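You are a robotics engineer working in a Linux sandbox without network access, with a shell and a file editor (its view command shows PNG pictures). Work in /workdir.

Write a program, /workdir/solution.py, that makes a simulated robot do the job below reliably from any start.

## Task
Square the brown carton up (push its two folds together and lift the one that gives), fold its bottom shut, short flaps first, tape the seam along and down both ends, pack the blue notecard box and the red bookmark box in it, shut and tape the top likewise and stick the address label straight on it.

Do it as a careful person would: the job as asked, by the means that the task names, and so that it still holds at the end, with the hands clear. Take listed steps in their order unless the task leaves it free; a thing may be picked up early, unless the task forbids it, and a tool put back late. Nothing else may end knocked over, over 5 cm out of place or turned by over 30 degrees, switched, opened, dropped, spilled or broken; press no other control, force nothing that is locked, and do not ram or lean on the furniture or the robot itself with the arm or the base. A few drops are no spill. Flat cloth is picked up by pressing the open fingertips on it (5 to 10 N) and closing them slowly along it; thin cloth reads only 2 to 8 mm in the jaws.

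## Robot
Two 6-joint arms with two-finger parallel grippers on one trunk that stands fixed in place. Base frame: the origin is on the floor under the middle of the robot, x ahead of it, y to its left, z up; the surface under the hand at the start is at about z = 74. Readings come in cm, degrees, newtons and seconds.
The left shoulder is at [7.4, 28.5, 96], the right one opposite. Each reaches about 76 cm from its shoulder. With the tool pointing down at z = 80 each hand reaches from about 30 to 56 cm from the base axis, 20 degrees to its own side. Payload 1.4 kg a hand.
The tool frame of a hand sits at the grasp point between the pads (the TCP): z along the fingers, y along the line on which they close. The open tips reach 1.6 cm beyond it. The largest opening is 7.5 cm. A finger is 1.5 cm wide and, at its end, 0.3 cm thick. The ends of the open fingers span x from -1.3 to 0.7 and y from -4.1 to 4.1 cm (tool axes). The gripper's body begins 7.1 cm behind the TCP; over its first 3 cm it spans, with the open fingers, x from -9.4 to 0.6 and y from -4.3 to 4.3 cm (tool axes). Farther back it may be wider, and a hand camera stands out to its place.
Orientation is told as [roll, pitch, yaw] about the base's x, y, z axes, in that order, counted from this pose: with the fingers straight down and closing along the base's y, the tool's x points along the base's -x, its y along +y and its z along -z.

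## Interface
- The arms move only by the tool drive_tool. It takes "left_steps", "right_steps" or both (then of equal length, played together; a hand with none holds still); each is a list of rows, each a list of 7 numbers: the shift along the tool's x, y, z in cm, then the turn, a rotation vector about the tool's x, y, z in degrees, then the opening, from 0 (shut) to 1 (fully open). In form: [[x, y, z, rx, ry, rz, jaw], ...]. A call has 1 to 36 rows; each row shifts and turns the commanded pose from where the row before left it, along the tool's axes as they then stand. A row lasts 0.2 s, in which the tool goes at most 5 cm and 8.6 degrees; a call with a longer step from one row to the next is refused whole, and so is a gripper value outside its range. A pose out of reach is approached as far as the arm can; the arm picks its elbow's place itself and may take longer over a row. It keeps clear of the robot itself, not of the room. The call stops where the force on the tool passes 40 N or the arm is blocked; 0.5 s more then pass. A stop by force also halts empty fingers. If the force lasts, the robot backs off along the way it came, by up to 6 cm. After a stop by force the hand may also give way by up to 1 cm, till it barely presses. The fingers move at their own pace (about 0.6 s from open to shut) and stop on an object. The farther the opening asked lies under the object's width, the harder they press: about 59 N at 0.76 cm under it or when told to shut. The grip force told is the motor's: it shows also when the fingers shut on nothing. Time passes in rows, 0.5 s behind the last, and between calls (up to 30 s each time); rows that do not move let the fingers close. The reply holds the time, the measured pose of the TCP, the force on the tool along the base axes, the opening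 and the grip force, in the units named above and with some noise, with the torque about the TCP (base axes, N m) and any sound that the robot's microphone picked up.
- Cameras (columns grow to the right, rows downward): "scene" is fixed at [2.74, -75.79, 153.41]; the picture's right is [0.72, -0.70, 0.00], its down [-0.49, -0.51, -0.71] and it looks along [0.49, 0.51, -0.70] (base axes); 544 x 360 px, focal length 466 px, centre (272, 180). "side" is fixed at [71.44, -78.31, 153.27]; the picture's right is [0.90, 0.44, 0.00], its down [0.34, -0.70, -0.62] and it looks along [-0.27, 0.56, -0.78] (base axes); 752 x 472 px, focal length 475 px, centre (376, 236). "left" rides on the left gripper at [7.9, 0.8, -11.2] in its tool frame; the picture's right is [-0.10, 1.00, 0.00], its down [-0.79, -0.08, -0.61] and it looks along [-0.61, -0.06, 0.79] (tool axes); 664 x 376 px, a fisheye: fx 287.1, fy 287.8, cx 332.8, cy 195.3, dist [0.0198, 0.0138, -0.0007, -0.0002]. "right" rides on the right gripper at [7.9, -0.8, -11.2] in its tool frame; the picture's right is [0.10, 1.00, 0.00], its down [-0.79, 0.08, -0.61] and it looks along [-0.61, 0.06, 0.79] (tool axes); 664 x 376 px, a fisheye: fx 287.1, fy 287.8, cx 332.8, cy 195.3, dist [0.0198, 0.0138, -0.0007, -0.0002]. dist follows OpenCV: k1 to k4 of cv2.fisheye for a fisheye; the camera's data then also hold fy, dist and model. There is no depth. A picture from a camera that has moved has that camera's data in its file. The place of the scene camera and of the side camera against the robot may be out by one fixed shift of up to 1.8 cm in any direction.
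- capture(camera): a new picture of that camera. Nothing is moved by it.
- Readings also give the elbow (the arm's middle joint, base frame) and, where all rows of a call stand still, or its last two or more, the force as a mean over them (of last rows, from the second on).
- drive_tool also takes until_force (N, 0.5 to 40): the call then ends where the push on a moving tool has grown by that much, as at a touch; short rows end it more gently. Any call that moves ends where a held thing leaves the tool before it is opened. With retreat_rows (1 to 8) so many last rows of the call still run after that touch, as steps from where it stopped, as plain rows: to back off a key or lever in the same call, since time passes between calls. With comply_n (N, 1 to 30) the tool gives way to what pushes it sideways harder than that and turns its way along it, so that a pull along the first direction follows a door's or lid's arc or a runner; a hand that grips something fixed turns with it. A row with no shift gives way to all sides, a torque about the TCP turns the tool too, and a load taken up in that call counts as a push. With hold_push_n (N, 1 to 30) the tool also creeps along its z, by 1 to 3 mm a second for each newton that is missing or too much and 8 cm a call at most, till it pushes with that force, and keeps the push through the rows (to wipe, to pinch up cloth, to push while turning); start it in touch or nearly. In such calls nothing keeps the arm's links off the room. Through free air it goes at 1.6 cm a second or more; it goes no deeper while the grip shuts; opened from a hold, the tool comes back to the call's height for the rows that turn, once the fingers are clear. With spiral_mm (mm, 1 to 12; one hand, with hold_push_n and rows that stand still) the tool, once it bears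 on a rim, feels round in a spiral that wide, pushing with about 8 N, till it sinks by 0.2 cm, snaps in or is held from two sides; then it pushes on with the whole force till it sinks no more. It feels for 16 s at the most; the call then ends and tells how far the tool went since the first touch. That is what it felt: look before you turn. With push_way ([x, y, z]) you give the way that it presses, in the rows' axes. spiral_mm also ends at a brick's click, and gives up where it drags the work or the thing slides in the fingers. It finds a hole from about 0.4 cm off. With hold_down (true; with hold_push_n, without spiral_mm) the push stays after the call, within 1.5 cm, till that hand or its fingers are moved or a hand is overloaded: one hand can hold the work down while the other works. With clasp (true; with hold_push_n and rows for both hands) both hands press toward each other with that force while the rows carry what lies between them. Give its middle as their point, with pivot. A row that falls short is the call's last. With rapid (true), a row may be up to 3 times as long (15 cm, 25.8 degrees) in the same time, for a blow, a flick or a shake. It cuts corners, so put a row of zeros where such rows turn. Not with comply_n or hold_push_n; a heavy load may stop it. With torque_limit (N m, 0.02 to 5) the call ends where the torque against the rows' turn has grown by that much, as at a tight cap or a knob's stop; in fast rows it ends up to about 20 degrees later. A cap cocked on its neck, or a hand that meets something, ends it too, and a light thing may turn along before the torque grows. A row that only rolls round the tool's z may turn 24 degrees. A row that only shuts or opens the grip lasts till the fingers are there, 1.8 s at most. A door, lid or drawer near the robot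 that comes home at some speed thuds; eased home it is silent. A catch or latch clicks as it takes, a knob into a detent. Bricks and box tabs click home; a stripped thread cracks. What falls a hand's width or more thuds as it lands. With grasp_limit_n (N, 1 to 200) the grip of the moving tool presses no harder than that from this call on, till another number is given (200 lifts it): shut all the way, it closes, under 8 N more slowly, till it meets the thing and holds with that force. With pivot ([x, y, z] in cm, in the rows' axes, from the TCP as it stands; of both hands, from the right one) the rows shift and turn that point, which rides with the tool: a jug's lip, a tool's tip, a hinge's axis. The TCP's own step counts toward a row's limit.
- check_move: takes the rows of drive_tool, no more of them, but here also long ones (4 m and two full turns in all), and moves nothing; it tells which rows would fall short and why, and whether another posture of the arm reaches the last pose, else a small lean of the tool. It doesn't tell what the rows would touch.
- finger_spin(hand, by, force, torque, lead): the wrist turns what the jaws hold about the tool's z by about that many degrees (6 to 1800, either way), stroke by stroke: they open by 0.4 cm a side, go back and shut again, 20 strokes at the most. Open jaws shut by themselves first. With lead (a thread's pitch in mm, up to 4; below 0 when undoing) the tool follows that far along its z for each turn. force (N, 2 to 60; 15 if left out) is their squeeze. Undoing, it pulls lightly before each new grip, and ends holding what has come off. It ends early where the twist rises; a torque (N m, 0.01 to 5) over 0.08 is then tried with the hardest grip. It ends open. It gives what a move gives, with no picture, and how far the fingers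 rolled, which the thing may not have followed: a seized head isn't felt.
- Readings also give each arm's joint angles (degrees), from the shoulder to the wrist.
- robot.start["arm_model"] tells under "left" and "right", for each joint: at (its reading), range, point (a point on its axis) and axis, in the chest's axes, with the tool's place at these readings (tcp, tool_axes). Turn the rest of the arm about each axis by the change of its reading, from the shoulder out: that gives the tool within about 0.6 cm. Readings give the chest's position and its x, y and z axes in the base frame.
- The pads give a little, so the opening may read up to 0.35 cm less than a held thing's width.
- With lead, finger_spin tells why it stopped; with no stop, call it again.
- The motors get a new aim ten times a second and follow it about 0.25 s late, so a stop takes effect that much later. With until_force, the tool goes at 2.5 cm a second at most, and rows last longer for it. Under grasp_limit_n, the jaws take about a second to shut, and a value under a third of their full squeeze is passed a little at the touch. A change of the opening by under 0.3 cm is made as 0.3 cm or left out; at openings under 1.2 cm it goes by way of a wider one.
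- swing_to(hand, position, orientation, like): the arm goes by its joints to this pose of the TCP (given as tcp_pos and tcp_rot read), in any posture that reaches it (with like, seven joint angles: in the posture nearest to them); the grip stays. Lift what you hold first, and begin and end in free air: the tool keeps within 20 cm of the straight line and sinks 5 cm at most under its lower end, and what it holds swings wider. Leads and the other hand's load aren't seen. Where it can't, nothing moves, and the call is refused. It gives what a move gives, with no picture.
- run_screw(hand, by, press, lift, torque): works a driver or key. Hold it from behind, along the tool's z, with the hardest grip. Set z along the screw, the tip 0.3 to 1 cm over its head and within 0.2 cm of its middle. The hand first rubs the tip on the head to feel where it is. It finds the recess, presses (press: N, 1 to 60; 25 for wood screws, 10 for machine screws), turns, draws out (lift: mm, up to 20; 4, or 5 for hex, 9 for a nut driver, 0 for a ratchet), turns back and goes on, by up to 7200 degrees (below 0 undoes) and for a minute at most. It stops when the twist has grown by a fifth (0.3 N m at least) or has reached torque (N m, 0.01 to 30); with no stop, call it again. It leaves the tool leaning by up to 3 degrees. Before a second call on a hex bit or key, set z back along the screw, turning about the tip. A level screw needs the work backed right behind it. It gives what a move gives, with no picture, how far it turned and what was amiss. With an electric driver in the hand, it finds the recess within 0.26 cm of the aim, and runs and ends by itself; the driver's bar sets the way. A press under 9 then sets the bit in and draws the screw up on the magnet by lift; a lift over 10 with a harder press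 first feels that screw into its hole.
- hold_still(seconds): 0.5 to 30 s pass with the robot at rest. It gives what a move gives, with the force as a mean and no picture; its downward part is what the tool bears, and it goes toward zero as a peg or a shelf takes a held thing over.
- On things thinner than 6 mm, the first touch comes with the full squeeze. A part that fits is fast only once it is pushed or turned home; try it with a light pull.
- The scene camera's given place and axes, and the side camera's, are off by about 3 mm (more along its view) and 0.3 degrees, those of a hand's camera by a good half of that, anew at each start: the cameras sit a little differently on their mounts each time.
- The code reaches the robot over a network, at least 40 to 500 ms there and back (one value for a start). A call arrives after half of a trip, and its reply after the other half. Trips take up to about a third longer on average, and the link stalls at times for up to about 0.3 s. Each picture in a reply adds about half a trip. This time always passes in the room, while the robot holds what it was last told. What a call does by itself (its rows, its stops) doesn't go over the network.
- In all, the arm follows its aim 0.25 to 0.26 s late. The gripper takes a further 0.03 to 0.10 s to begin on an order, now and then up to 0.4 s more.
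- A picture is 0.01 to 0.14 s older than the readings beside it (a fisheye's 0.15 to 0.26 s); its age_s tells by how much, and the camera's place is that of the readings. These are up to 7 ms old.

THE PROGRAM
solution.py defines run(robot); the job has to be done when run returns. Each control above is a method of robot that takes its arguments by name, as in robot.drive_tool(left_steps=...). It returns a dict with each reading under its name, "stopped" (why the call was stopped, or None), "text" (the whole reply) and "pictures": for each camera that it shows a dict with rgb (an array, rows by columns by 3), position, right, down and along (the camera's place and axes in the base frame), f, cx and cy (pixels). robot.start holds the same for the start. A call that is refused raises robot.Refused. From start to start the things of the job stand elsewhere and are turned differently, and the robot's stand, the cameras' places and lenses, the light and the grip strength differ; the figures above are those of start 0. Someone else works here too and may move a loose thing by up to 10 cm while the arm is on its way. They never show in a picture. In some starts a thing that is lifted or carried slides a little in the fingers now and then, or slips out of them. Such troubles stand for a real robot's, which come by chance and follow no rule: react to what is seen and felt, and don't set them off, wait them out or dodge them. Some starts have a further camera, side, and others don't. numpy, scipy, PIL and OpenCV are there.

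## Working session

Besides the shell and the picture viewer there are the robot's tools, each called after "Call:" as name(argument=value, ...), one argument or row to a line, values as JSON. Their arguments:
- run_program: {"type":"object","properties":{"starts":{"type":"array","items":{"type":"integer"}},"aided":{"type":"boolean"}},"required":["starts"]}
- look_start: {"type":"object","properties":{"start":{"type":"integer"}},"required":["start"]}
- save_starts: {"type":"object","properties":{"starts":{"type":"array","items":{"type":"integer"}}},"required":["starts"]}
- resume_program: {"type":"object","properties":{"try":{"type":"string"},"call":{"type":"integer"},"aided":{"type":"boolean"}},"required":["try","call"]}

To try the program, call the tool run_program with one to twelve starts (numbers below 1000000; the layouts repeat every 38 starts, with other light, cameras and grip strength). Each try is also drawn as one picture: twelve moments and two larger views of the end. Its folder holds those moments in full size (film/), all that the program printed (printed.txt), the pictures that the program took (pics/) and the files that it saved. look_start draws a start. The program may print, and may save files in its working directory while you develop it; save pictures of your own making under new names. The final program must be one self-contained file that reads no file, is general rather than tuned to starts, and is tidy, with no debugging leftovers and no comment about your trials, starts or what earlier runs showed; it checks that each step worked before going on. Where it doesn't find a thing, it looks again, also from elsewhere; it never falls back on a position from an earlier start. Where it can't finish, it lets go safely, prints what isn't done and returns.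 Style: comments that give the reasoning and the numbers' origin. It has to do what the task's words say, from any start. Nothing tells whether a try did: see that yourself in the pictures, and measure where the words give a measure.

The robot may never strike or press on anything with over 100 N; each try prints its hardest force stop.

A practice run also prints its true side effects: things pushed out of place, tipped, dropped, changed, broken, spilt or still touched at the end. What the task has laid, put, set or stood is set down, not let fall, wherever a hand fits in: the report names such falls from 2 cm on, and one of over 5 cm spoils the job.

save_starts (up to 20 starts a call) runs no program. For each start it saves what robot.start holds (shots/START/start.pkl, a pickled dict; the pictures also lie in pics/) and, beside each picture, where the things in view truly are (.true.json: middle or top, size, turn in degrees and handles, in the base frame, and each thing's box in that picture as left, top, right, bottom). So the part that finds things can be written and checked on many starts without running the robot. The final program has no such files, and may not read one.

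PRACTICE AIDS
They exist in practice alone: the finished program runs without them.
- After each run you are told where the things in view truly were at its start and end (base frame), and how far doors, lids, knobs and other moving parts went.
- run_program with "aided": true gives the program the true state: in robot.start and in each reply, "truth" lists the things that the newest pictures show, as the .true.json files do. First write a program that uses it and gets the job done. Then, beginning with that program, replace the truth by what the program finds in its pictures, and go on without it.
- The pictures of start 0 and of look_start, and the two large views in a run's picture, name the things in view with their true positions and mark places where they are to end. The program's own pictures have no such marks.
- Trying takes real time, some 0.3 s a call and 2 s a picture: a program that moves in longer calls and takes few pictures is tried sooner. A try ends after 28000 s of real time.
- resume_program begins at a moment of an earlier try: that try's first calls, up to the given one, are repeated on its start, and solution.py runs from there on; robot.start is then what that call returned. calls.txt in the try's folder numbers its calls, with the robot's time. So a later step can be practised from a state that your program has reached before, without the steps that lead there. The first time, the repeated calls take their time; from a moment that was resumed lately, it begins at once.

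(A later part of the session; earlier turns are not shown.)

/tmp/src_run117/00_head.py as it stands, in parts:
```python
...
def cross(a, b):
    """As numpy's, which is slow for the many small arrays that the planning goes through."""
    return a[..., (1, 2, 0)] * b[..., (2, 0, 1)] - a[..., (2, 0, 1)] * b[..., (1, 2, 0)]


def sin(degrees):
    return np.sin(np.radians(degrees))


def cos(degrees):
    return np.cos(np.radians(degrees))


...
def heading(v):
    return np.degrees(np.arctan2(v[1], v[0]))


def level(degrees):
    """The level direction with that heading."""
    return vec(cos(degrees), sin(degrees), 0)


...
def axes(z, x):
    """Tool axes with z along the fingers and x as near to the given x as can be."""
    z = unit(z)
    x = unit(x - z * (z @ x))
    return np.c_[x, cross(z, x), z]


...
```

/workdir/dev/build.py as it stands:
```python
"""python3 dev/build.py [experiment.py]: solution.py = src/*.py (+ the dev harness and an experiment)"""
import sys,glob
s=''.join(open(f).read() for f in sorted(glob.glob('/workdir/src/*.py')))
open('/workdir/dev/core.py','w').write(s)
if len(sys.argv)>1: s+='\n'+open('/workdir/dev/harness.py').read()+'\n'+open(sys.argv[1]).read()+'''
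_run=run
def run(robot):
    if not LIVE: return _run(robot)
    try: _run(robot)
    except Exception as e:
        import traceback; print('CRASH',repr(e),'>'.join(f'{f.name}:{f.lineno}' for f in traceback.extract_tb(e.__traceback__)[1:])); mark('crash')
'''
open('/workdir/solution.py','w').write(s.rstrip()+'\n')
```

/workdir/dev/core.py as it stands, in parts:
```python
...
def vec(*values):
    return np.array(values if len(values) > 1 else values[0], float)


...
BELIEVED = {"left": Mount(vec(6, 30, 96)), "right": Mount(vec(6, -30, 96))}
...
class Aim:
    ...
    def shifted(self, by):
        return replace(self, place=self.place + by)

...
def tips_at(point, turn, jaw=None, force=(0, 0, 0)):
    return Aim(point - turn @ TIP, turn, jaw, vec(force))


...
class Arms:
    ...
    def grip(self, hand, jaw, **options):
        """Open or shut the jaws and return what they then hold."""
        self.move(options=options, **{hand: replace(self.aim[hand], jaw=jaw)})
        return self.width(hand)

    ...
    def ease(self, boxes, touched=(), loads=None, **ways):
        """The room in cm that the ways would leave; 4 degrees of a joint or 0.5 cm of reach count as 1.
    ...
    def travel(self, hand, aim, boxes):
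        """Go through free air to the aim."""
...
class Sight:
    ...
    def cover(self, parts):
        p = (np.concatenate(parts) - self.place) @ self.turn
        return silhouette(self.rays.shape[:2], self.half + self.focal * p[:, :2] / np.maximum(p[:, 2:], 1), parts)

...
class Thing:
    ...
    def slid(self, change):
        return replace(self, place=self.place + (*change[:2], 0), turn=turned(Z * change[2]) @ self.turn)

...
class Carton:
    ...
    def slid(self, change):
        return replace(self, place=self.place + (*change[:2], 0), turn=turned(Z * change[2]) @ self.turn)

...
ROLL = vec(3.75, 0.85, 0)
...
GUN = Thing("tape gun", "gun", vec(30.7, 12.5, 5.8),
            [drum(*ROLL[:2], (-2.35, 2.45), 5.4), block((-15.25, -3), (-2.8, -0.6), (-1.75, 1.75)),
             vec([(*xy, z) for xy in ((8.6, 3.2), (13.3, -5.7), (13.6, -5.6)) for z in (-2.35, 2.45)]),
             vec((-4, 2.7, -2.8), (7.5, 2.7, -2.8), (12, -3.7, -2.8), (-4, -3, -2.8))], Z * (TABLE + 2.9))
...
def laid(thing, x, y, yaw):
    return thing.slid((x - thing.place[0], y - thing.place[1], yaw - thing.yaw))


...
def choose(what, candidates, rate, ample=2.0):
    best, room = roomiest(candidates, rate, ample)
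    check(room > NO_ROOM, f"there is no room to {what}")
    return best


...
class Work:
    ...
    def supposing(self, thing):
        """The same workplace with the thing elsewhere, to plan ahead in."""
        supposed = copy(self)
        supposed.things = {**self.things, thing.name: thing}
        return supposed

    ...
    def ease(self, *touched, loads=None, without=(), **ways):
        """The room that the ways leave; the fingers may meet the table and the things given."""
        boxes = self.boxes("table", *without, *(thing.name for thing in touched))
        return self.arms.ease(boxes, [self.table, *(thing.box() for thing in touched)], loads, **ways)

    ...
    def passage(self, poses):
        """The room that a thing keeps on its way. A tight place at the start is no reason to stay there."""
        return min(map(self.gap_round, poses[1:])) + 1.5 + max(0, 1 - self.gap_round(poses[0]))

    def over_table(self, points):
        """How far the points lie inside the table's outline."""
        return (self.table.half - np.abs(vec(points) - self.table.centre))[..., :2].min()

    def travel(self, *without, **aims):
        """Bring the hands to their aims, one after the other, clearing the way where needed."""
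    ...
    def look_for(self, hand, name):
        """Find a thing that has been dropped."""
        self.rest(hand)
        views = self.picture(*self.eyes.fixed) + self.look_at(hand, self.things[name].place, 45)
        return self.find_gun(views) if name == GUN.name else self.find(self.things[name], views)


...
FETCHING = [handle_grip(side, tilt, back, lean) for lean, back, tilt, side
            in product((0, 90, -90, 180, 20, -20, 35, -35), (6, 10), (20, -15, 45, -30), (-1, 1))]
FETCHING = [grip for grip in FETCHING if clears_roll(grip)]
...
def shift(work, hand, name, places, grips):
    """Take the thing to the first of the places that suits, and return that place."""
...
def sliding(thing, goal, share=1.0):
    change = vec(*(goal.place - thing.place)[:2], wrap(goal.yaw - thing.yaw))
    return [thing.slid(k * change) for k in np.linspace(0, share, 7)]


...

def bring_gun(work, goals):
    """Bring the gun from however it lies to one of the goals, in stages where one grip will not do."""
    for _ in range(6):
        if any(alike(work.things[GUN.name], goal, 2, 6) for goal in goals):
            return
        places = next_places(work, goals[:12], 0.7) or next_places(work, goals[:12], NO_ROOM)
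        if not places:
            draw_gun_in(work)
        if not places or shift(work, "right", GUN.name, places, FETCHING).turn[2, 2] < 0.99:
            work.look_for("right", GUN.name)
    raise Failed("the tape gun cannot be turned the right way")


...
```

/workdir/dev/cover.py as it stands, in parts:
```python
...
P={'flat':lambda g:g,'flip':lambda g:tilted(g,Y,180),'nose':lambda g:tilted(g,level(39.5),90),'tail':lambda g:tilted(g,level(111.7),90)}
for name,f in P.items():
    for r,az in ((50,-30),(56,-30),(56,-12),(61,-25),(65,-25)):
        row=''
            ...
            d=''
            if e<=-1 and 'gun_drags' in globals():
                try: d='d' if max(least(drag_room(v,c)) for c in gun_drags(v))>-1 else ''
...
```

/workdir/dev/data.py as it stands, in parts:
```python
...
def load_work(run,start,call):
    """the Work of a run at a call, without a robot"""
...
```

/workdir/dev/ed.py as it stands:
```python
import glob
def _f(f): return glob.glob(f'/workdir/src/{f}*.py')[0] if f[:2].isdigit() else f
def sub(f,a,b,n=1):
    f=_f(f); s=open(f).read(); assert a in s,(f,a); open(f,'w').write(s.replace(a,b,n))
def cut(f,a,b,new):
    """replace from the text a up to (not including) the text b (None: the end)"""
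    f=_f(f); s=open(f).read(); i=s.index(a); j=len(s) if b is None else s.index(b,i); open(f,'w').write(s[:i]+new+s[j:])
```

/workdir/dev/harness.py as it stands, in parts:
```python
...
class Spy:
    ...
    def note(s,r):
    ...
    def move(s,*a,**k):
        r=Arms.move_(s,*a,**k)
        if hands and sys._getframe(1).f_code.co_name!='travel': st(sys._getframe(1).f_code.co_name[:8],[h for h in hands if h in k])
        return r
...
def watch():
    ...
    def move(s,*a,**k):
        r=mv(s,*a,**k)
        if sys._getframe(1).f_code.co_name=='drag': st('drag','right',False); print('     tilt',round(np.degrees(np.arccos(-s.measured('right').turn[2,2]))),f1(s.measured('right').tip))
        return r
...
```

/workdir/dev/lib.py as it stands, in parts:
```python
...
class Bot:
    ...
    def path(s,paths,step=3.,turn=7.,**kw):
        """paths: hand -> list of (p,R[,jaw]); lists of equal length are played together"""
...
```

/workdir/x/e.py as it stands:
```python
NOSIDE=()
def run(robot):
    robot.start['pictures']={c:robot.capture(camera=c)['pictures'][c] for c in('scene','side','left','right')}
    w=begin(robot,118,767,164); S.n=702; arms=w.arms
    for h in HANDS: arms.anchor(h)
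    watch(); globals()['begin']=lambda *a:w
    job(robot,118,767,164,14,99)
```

```bash
cd /workdir; cut -c1-170 runs/120_start164/log.txt
```

```text
#706 drag R e[-0.9 -0.1 -0.2] F[0.8 0.2 -13.1] w0.0
     tilt 29 [64.9 -36.5 79.4]
   #707 STOP stopped in row 12 (right hand): the force on the tool passed its limit at 95 N (the readings are from after the stop); the commanded pose is now the measured
#707 drag R e[0.0 0.0 0.0] F[0.0 0.0 0.0] w0.0
     tilt 15 [54.1 -37.1 74.2]
#708 drag R e[-0.1 -0.0 -0.0] F[0.1 0.0 0.1] w0.0
     tilt 15 [54.0 -37.1 74.2]
#709 drag R e[-0.4 -0.1 -0.4] F[0.3 0.3 0.7] w0.0
     tilt 29 [49.2 -39.5 85.2]
#717 gun looked [65.5 -40.5 76.9] r57 zz1.00 yaw96 true [65.2, -40.8, 76.9] 97.0
   #743 seen [46.5 -14.4 79.0] hd130 c89 [90 90 90 90] m0.93 | [46.2 -14.8 79.0] hd129 sh88 B:nan,nan,90,90 T:90,90,90,90
== 14 tape: call 753 t=1574 cpu=5
== 15 stick_label: call 774 t=1622 cpu=6
== 16 press_label: call 790 t=1654 cpu=6
== 17 return_gun: call 813 t=1686 cpu=7
   #822 seen [46.6 -14.4 79.0] hd129 c89 [90 90 90 90] m0.98 | [46.2 -14.8 79.0] hd129 sh88 B:nan,90,90,90 T:90,90,90,90
== 18 check_label: call 828 t=1705 cpu=8
> label [0.2 3.7 5.0] turn-0.5 tilt0 z[84.0, 84.0]
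```

```bash
cd /workdir && cp /tmp/src_run117/*.py src/; grep -n "^def axes" -A6 src/00_head.py; PYTHONPATH=dev python3 - <<'E'
from ed import *
sub('50','def bring_gun(work, goals):','''def raking(gun, behind, tilt, far):
    """The shut fingers come down 1.6 cm beyond the roll's rim, their flat side towards the handle, and pull."""
    side = cross(Z, behind)
    turn = axes(behind * sin(tilt) - Z * cos(tilt), -side * np.sign(side @ gun.turn[:, 0]))
    hooked = tips_at(gun.place + gun.turn @ ROLL + 7 * behind, turn, 0)
    return [hooked.shifted(up * Z - back * behind) for up, back in ((7, 4), (3.5, 0), (0, 0), (0, far), (7, far))]


def rake_gun(work):
    """Rake in a gun that lies beyond every grip. Fingers pressed on top of it would slip off and strike the table."""
    gun = work.things[GUN.name]
    out = level(heading(gun.place + gun.turn @ ROLL - BELIEVED["right"].place))
    # The roll's rim is bare but for the handle, the plate and the tape that runs to the roller.
    rim = [level(heading(gun.turn @ level(angle))) for angle in (*range(30, 151, 15), *range(235, 281, 15))]
    rim = sorted((behind for behind in rim if behind @ out > 0.5 and abs(gun.turn[2, 2]) > 0.9), key=lambda b: -b @ out)

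    def rate(stroke):
        behind, _, far = stroke
        goal = gun.slid(-far * behind)
        yield work.over_table(goal.place) - 6
        yield work.passage(sliding(gun, goal))
        yield work.ease(gun, right=raking(gun, *stroke)[:3]) + 1
        yield work.ease(goal, right=raking(gun, *stroke)[3:]) + 1

    strokes = [(behind, tilt, far) for far, tilt, behind in product((14, 8), (38, 45, 52), rim)]
    stroke = choose(f"move the {gun.name}", strokes, rate)
    way = raking(gun, *stroke)
    work.travel(right=way[0])
    work.arms.move(step=0.8, right=way[1:])
    work.note(gun.slid(-stroke[2] * stroke[0]))


def bring_gun(work, goals):''')
sub('50','''        if shift(work, "right", GUN.name, places, FETCHING).turn[2, 2] < 0.99:
            work.look_for("right", GUN.name)
''','''        if not places:
            rake_gun(work)
        if not places or shift(work, "right", GUN.name, places, FETCHING).turn[2, 2] < 0.99:
            work.look_for("right", GUN.name)
''')
E
sed -i "s/co_name=='drag': st/co_name in('drag','rake_gun'): st/" dev/harness.py
python3 dev/build.py x/e.py; python3 - <<'E'
s=open('/workdir/dev/cover.py').read()
a=s.index("            if e<=-1 and"); b=s.index("            row+=")
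s=s[:a]+'''            if e<=-1:
                def stop(**k): raise StopIteration
                v.travel=stop
                try: rake_gun(v)
                except StopIteration: d='r'
                except Failed: pass
'''+s[b:]
s=s.replace("for name,f in P.items():","for name,f in list(P.items())[:2]:").replace("((50,-30),(56,-30),(56,-12),(61,-25),(65,-25))","((50,-30),(56,-30),(56,-12),(59,-28),(62,-10),(62,-25),(65,-25),(68,-25))")
open('/workdir/dev/cover.py','w').write(s)
E
grep -n "core" dev/build.py dev/data.py | head -5; python3 dev/cover.py 118 164 767
```

```text
75:def axes(z, x):
76-    """Tool axes with z along the fingers and x as near to the given x as can be."""
77-    z = unit(z)
78-    x = unit(x - z * (z @ x))
79-    return np.c_[x, cross(z, x), z]
80-
81-
dev/build.py:4:open('/workdir/dev/core.py','w').write(s)
dev/data.py:3:from core import *
dev/data.py:38:    import core
dev/data.py:39:    G=dict(vars(core)); exec(open('/workdir/dev/harness.py').read(),G)
[ 46.56 -14.32  78.97] 33.99999999999999
flat 50 -30 |############|
flat 56 -30 |####r.######|
flat 56 -12 |#####rr### #|
flat 59 -28 |####r.r#####|
flat 62 -10 |###+r   ####|
flat 62 -25 |###rr.r#####|
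flat 65 -25 |##rrr. r####|
flat 68 -25 |##....  .###|
flip 50 -30 |####+rrrr###|
flip 56 -30 |##rrrrrrr+##|
flip 56 -12 |##rrrr.rrr+#|
flip 59 -28 |##rrrrrrrr##|
flip 62 -10 |##rrr    r.+|
flip 62 -25 |##rrrr.rrr##|
flip 65 -25 |##rrrrr r.##|
flip 68 -25 |#...... ..##|
```

```bash
cd /workdir; cat x/e.py | tail -4; cat > /tmp/a.py <<'E'
import sys; sys.path.insert(0,'/workdir/dev')
from plan import *
import core
w=load_work(118,'164',767)
def spy(what,c,rate,*a):
    for s in c:
        if s[1]==45: print('  ',round(heading(s[0])),s[1:],np.round(list(rate(s)),1))
    raise StopIteration
core.choose=spy
for r,az,yaw in((56,-30,150),(62,-25,150),(59,-28,150)):
    g=laid(GUN,0,0,yaw); p=vec(7.4,-28.5,0)+r*level(az)-g.turn@ROLL; g=replace(g,place=vec(*p[:2],g.place[2])); print(r,az,yaw)
    try: rake_gun(w.supposing(g))
    except StopIteration: pass
print('real')
try: rake_gun(w)
except StopIteration: pass
E
python3 /tmp/a.py
```

```text
    w=begin(robot,118,767,164); S.n=702; arms=w.arms
    for h in HANDS: arms.anchor(h)
    watch(); globals()['begin']=lambda *a:w
    job(robot,118,767,164,14,99)
56 -30 150
   -60 (45, 14) [12.6  8.5 -4.2 -6. ]
   -75 (45, 14) [ 15.9   5.6  -8.4 -11.3]
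   25 (45, 14) [  6.9   4.9  -8.6 -12. ]
   -60 (45, 8) [15.6  8.3 -4.2 -4.8]
   -75 (45, 8) [17.5  8.  -8.4 -9.4]
   25 (45, 8) [11.   7.4 -8.6 -9.9]
62 -25 150
   -60 (45, 14) [20.3  2.2 -5.3 -7.2]
   25 (45, 14) [10.2  4.7 -7.  -9.6]
   -75 (45, 14) [ 23.6   1.7  -9.7 -12.5]
   -60 (45, 8) [23.1  2.1 -5.3 -6. ]
   25 (45, 8) [12.8  3.9 -7.  -7.9]
   -75 (45, 8) [ 23.9   1.8  -9.7 -10.7]
59 -28 150
   -60 (45, 14) [16.2  5.7 -4.6 -6.4]
   -75 (45, 14) [ 19.5   5.2  -8.9 -11.7]
   25 (45, 14) [  8.7   5.2  -7.9 -11. ]
   -60 (45, 8) [19.2  5.5 -4.6 -5.2]
   -75 (45, 8) [21.1  5.2 -8.9 -9.9]
   25 (45, 8) [11.3  7.2 -7.9 -9. ]
real
   1 (45, 14) [17.2  2.4  2.7  3.3]
   -14 (45, 14) [17.6 -0.8 -4.3  2.3]
   16 (45, 14) [17.8  4.4  3.3  3.3]
   31 (45, 14) [19.2  4.2  1.2 -5.7]
   1 (45, 8) [23.2  3.6  2.7  3.3]
   -14 (45, 8) [23.5  3.5 -4.3  3.3]
   16 (45, 8) [23.5  3.6  3.3  3.3]
   31 (45, 8) [24.4  3.5  1.2 -4.5]
```

```bash
cd /workdir && cat x/e.py && grep -n "def raking" -A95 src/50_carry.py
```

```text
NOSIDE=()
def run(robot):
    robot.start['pictures']={c:robot.capture(camera=c)['pictures'][c] for c in('scene','side','left','right')}
    w=begin(robot,118,767,164); S.n=702; arms=w.arms
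    for h in HANDS: arms.anchor(h)
    watch(); globals()['begin']=lambda *a:w
    job(robot,118,767,164,14,99)
239:def raking(gun, behind, tilt, far):
240-    """The shut fingers come down 1.6 cm beyond the roll's rim, their flat side towards the handle, and pull."""
241-    side = cross(Z, behind)
242-    turn = axes(behind * sin(tilt) - Z * cos(tilt), -side * np.sign(side @ gun.turn[:, 0]))
243-    hooked = tips_at(gun.place + gun.turn @ ROLL + 7 * behind, turn, 0)
244-    return [hooked.shifted(up * Z - back * behind) for up, back in ((7, 4), (3.5, 0), (0, 0), (0, far), (7, far))]
245-
246-
247-def rake_gun(work):
248-    """Rake in a gun that lies beyond every grip. Fingers pressed on top of it would slip off and strike the table."""
249-    gun = work.things[GUN.name]
250-    out = level(heading(gun.place + gun.turn @ ROLL - BELIEVED["right"].place))
251-    # The roll's rim is bare but for the handle, the plate and the tape that runs to the roller.
252-    rim = [level(heading(gun.turn @ level(angle))) for angle in (*range(30, 151, 15), *range(235, 281, 15))]
253-    rim = sorted((behind for behind in rim if behind @ out > 0.5 and abs(gun.turn[2, 2]) > 0.9), key=lambda b: -b @ out)
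254-
255-    def rate(stroke):
256-        behind, _, far = stroke
257-        goal = gun.slid(-far * behind)
258-        yield work.over_table(goal.place) - 6
259-        yield work.passage(sliding(gun, goal))
260-        yield work.ease(gun, right=raking(gun, *stroke)[:3]) + 1
261-        yield work.ease(goal, right=raking(gun, *stroke)[3:]) + 1
262-
263-    strokes = [(behind, tilt, far) for far, tilt, behind in product((14, 8), (38, 45, 52), rim)]
264-    stroke = choose(f"move the {gun.name}", strokes, rate)
265-    way = raking(gun, *stroke)
266-    work.travel(right=way[0])
267-    work.arms.move(step=0.8, right=way[1:])
268-    work.note(gun.slid(-stroke[2] * stroke[0]))
269-
270-
271-def bring_gun(work, goals):
272-    """Bring the gun from however it lies to one of the goals, in stages where one grip will not do."""
273-    for _ in range(6):
274-        if any(alike(work.things[GUN.name], goal, 2, 6) for goal in goals):
275-            return
276-        places = next_places(work, goals[:12], 0.7) or next_places(work, goals[:12], NO_ROOM)
277-        if not places:
278-            rake_gun(work)
279-        if not places or shift(work, "right", GUN.name, places, FETCHING).turn[2, 2] < 0.99:
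280-            work.look_for("right", GUN.name)
281-    raise Failed("the tape gun cannot be turned the right way")
282-
283-
284-def ready_places(work):
285-    """The wrist can roll far enough to take the gun for taping only if it lies turned to the left."""
286-    places = sorted(gun_places(work, (30, 38, 46)), key=lambda place: place.place[1])
287-    return [place for place in places if ease_of_grip(work, "right", place, TAPING) > 2.5]
288-
289-
290-def ready_gun(work):
291-    bring_gun(work, ready_places(work))
292-
293-
294-def clear_gun(work):
295-    """Lay the gun ready now if that takes it out of the way."""
296-    if any(place.place[1] < work.things[GUN.name].place[1] for place in ready_places(work)):
297-        ready_gun(work)
298-
299-
300-def return_gun(work):
301-    bring_gun(work, [work.homes[GUN.name]])
302-
303-
304-def box_grip(work, thing, tilts=(0,)):
305-    return roomiest(box_grips(thing, tilts), partial(ease_of_grip, work, "left", thing))
306-
307-
308-def make_handy(work, name):
309-    """Move a box, where needed, to the left of the work and within reach of the upright left hand.
310-
311-    One that the left hand can hardly take is first brought nearer by the right one.
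312-    """
313-    def handiness(box):
314-        yield box.box().corners()[:, 1].min() - 9
315-        yield box_grip(packing, box)[1]
316-
317-    def rate(place):
318-        yield work.over_table(place.box().corners()) + 0.5
319-        yield work.gap_round(place) - 1
320-        yield from handiness(place) if hand == "left" else [box_grip(work, place, (0, 15, 30))[1]]
321-        yield roomiest(grips, partial(ease_of_grip, work, hand, place))[1] + 0.5
322-
323-    # The box will be taken with the open carton standing beside it.
324-    packing = work if work.carton.lower.any() else work.supposing(standing_carton((38, -5), 95, False))
325-    rooms = [roomiest(box_grips(work.things[name]), partial(ease_of_grip, work, hand, work.things[name]))[1]
326-             for hand in HANDS]
327-    for hand in ("left",) if rooms[0] > min(1, rooms[1]) else ("right", "left"):
328-        thing = work.things[name]
329-        grips = [grip for grip in box_grips(thing) if ease_of_grip(work, hand, thing, grip) > 0]
330-        if (now := least(handiness(thing))) > 2:
331-            return
332-        spots = product(work.edge + np.arange(6, 26, 3), range(-8, 40, 3), thing.yaw + np.arange(-135, 181, 45))
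333-        place, room = best_place(thing, spots, rate)
334-        if room > max(now + 0.8, 0):
```

```bash
cd /workdir && python3 dev/build.py x/e.py && wc -l solution.py && diff <(cat /tmp/src_run117/*.py) <(cat src/*.py) | wc -l
```

```text
3186 solution.py
39
```

Call:
resume_program(
  try="117_start164",
  call=698,
  aided=true,
)

```text
start 164: the program ran to its end; ended at 1788 s after 171 calls; force stops 0; side effects: none; picture: runs/121_start164/film.png
truly, at the start (base frame, cm): brown carton middle [50.4, -13.4, 74.2], turned -80.0 degrees; blue notecard box middle [43.4, 7.5, 75.6], turned -165.0 degrees; brown carton inside top [46.3, -14.1, 81.6], turned -80.0 degrees; red bookmark box middle [48.6, 22.7, 75.3], turned 41.0 degrees; address label middle [67.6, 11.2, 81.5], turned -121.0 degrees; brown carton left bottom flap middle [41.9, -11.5, 74.8], turned to 0.0 degrees (shut 90.0, open 0.0); brown carton front bottom flap middle [42.0, -14.8, 74.2], turned to 0.0 degrees (shut 90.0, open 0.0); brown carton back bottom flap middle [44.4, -29.1, 75.1], turned to 0.0 degrees (shut 90.0, open 0.0); brown carton left wall middle [49.9, -10.1, 74.8], turned to 2.0 degrees (shut 90.0, open 0.0); brown carton right bottom flap middle [45.4, -32.2, 74.4], turned to -0.0 degrees (shut 90.0, open 0.0); brown carton back wall middle [52.8, -27.6, 75.1], turned to 178.0 degrees (shut 90.0, open 0.0); brown carton left top flap middle [57.9, -8.8, 74.8], turned to 0.0 degrees (shut 90.0, open 0.0); brown carton right wall middle [53.4, -30.9, 74.4], turned to 2.0 degrees (shut 90.0, open 0.0); brown carton front top flap middle [58.8, -11.9, 74.2], turned to 0.0 degrees (shut 90.0, open 0.0); brown carton back top flap middle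 [61.2, -26.2, 75.1], turned to 0.0 degrees (shut 90.0, open 0.0); brown carton right top flap middle [61.4, -29.5, 74.4], turned to -0.0 degrees (shut 90.0, open 0.0)
truly, at the end (base frame, cm): brown carton middle [51.8, -9.9, 79.0], turned -51.0 degrees; address label middle [43.1, -17.0, 84.0], turned -141.0 degrees; brown carton back wall middle [40.5, -19.6, 79.0], turned to 91.5 degrees (shut 90.0, open 0.0); brown carton back top flap middle [43.4, -17.2, 83.8], turned to 90.2 degrees (shut 90.0, open 0.0); brown carton back bottom flap middle [43.4, -17.2, 74.2], turned to 90.0 degrees (shut 90.0, open 0.0); brown carton right top flap middle [50.5, -20.2, 83.4], turned to 89.9 degrees (shut 90.0, open 0.0); brown carton left top flap middle [41.8, -9.3, 83.4], turned to 89.9 degrees (shut 90.0, open 0.0)
truly, parts that move: brown carton left bottom flap turns from 90 (shut) to 0 (open) degrees: 0 at the start, 0 to 0 on the way, 0 at the end; brown carton front bottom flap turns from 90 (shut) to 0 (open) degrees: 0 at the start, 0 to 90 on the way, 90 at the end; brown carton back bottom flap turns from 90 (shut) to 0 (open) degrees: 0 at the start, 0 to 90 on the way, 90 at the end; brown carton left wall turns from 90 (shut) to 0 (open) degrees: 2 at the start, 2 to 88.5 on the way, 88.5 at the end; brown carton right bottom flap turns from 90 (shut) to 0 (open) degrees: -0 at the start, -0 to 89.7 on the way, 89.7 at the end; brown carton back wall turns from 90 (shut) to 0 (open) degrees: 178 at the start, 91.5 to 178 on the way, 91.5 at the end; brown carton left top flap turns from 90 (shut) to 0 (open) degrees: 0 at the start, 0 to 90 on the way, 89.9 at the end; brown carton right wall turns from 90 (shut) to 0 (open) degrees: 2 at the start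, 2 to 88.5 on the way, 88.5 at the end
```

```bash
cd /workdir && cat runs/121_start164/log.txt | cut -c1-220 | head -80; cat runs/121_start164/printed.txt | tail -5
```

```text
#707 drag R e[-0.1 0.1 -0.5] F[-1.8 0.3 1.8] w0.0
     tilt 45 [62.0 -36.9 83.4]
#714 gun looked [59.1 -40.5 76.9] r50 zz1.00 yaw127 true [58.8, -40.8, 76.9] 126.0
   #727 STOP stopped in row 7 (right hand): the held thing left the tool; the commanded pose is now the measured one
Trying again: stopped in row 7 (right hand): the held thing left the tool; the commanded pose is now the measured one
   #745 seen [46.6 -14.3 79.0] hd129 c89 [90 90 90 90] m0.97 | [46.2 -14.8 79.0] hd129 sh88 B:nan,nan,90,90 T:90,90,90,90
#752 gun looked [60.2 -39.0 76.9] r50 zz1.00 yaw128 true [59.9, -39.4, 76.9] 127.0
   #777 seen [46.5 -14.4 79.0] hd130 c89 [90 90 90 90] m0.92 | [46.2 -14.8 79.0] hd129 sh88 B:nan,nan,90,90 T:90,90,90,90
== 14 tape: call 787 t=1639 cpu=10
== 15 stick_label: call 808 t=1687 cpu=10
== 16 press_label: call 824 t=1719 cpu=10
== 17 return_gun: call 847 t=1752 cpu=12
   #856 seen [46.6 -14.3 79.0] hd129 c89 [90 90 90 90] m0.98 | [46.1 -14.8 79.0] hd129 sh88 B:nan,90,90,90 T:90,90,90,90
== 18 check_label: call 862 t=1770 cpu=13
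> label [0.2 3.8 5.0] turn-0.3 tilt0 z[84.0, 84.0]
```

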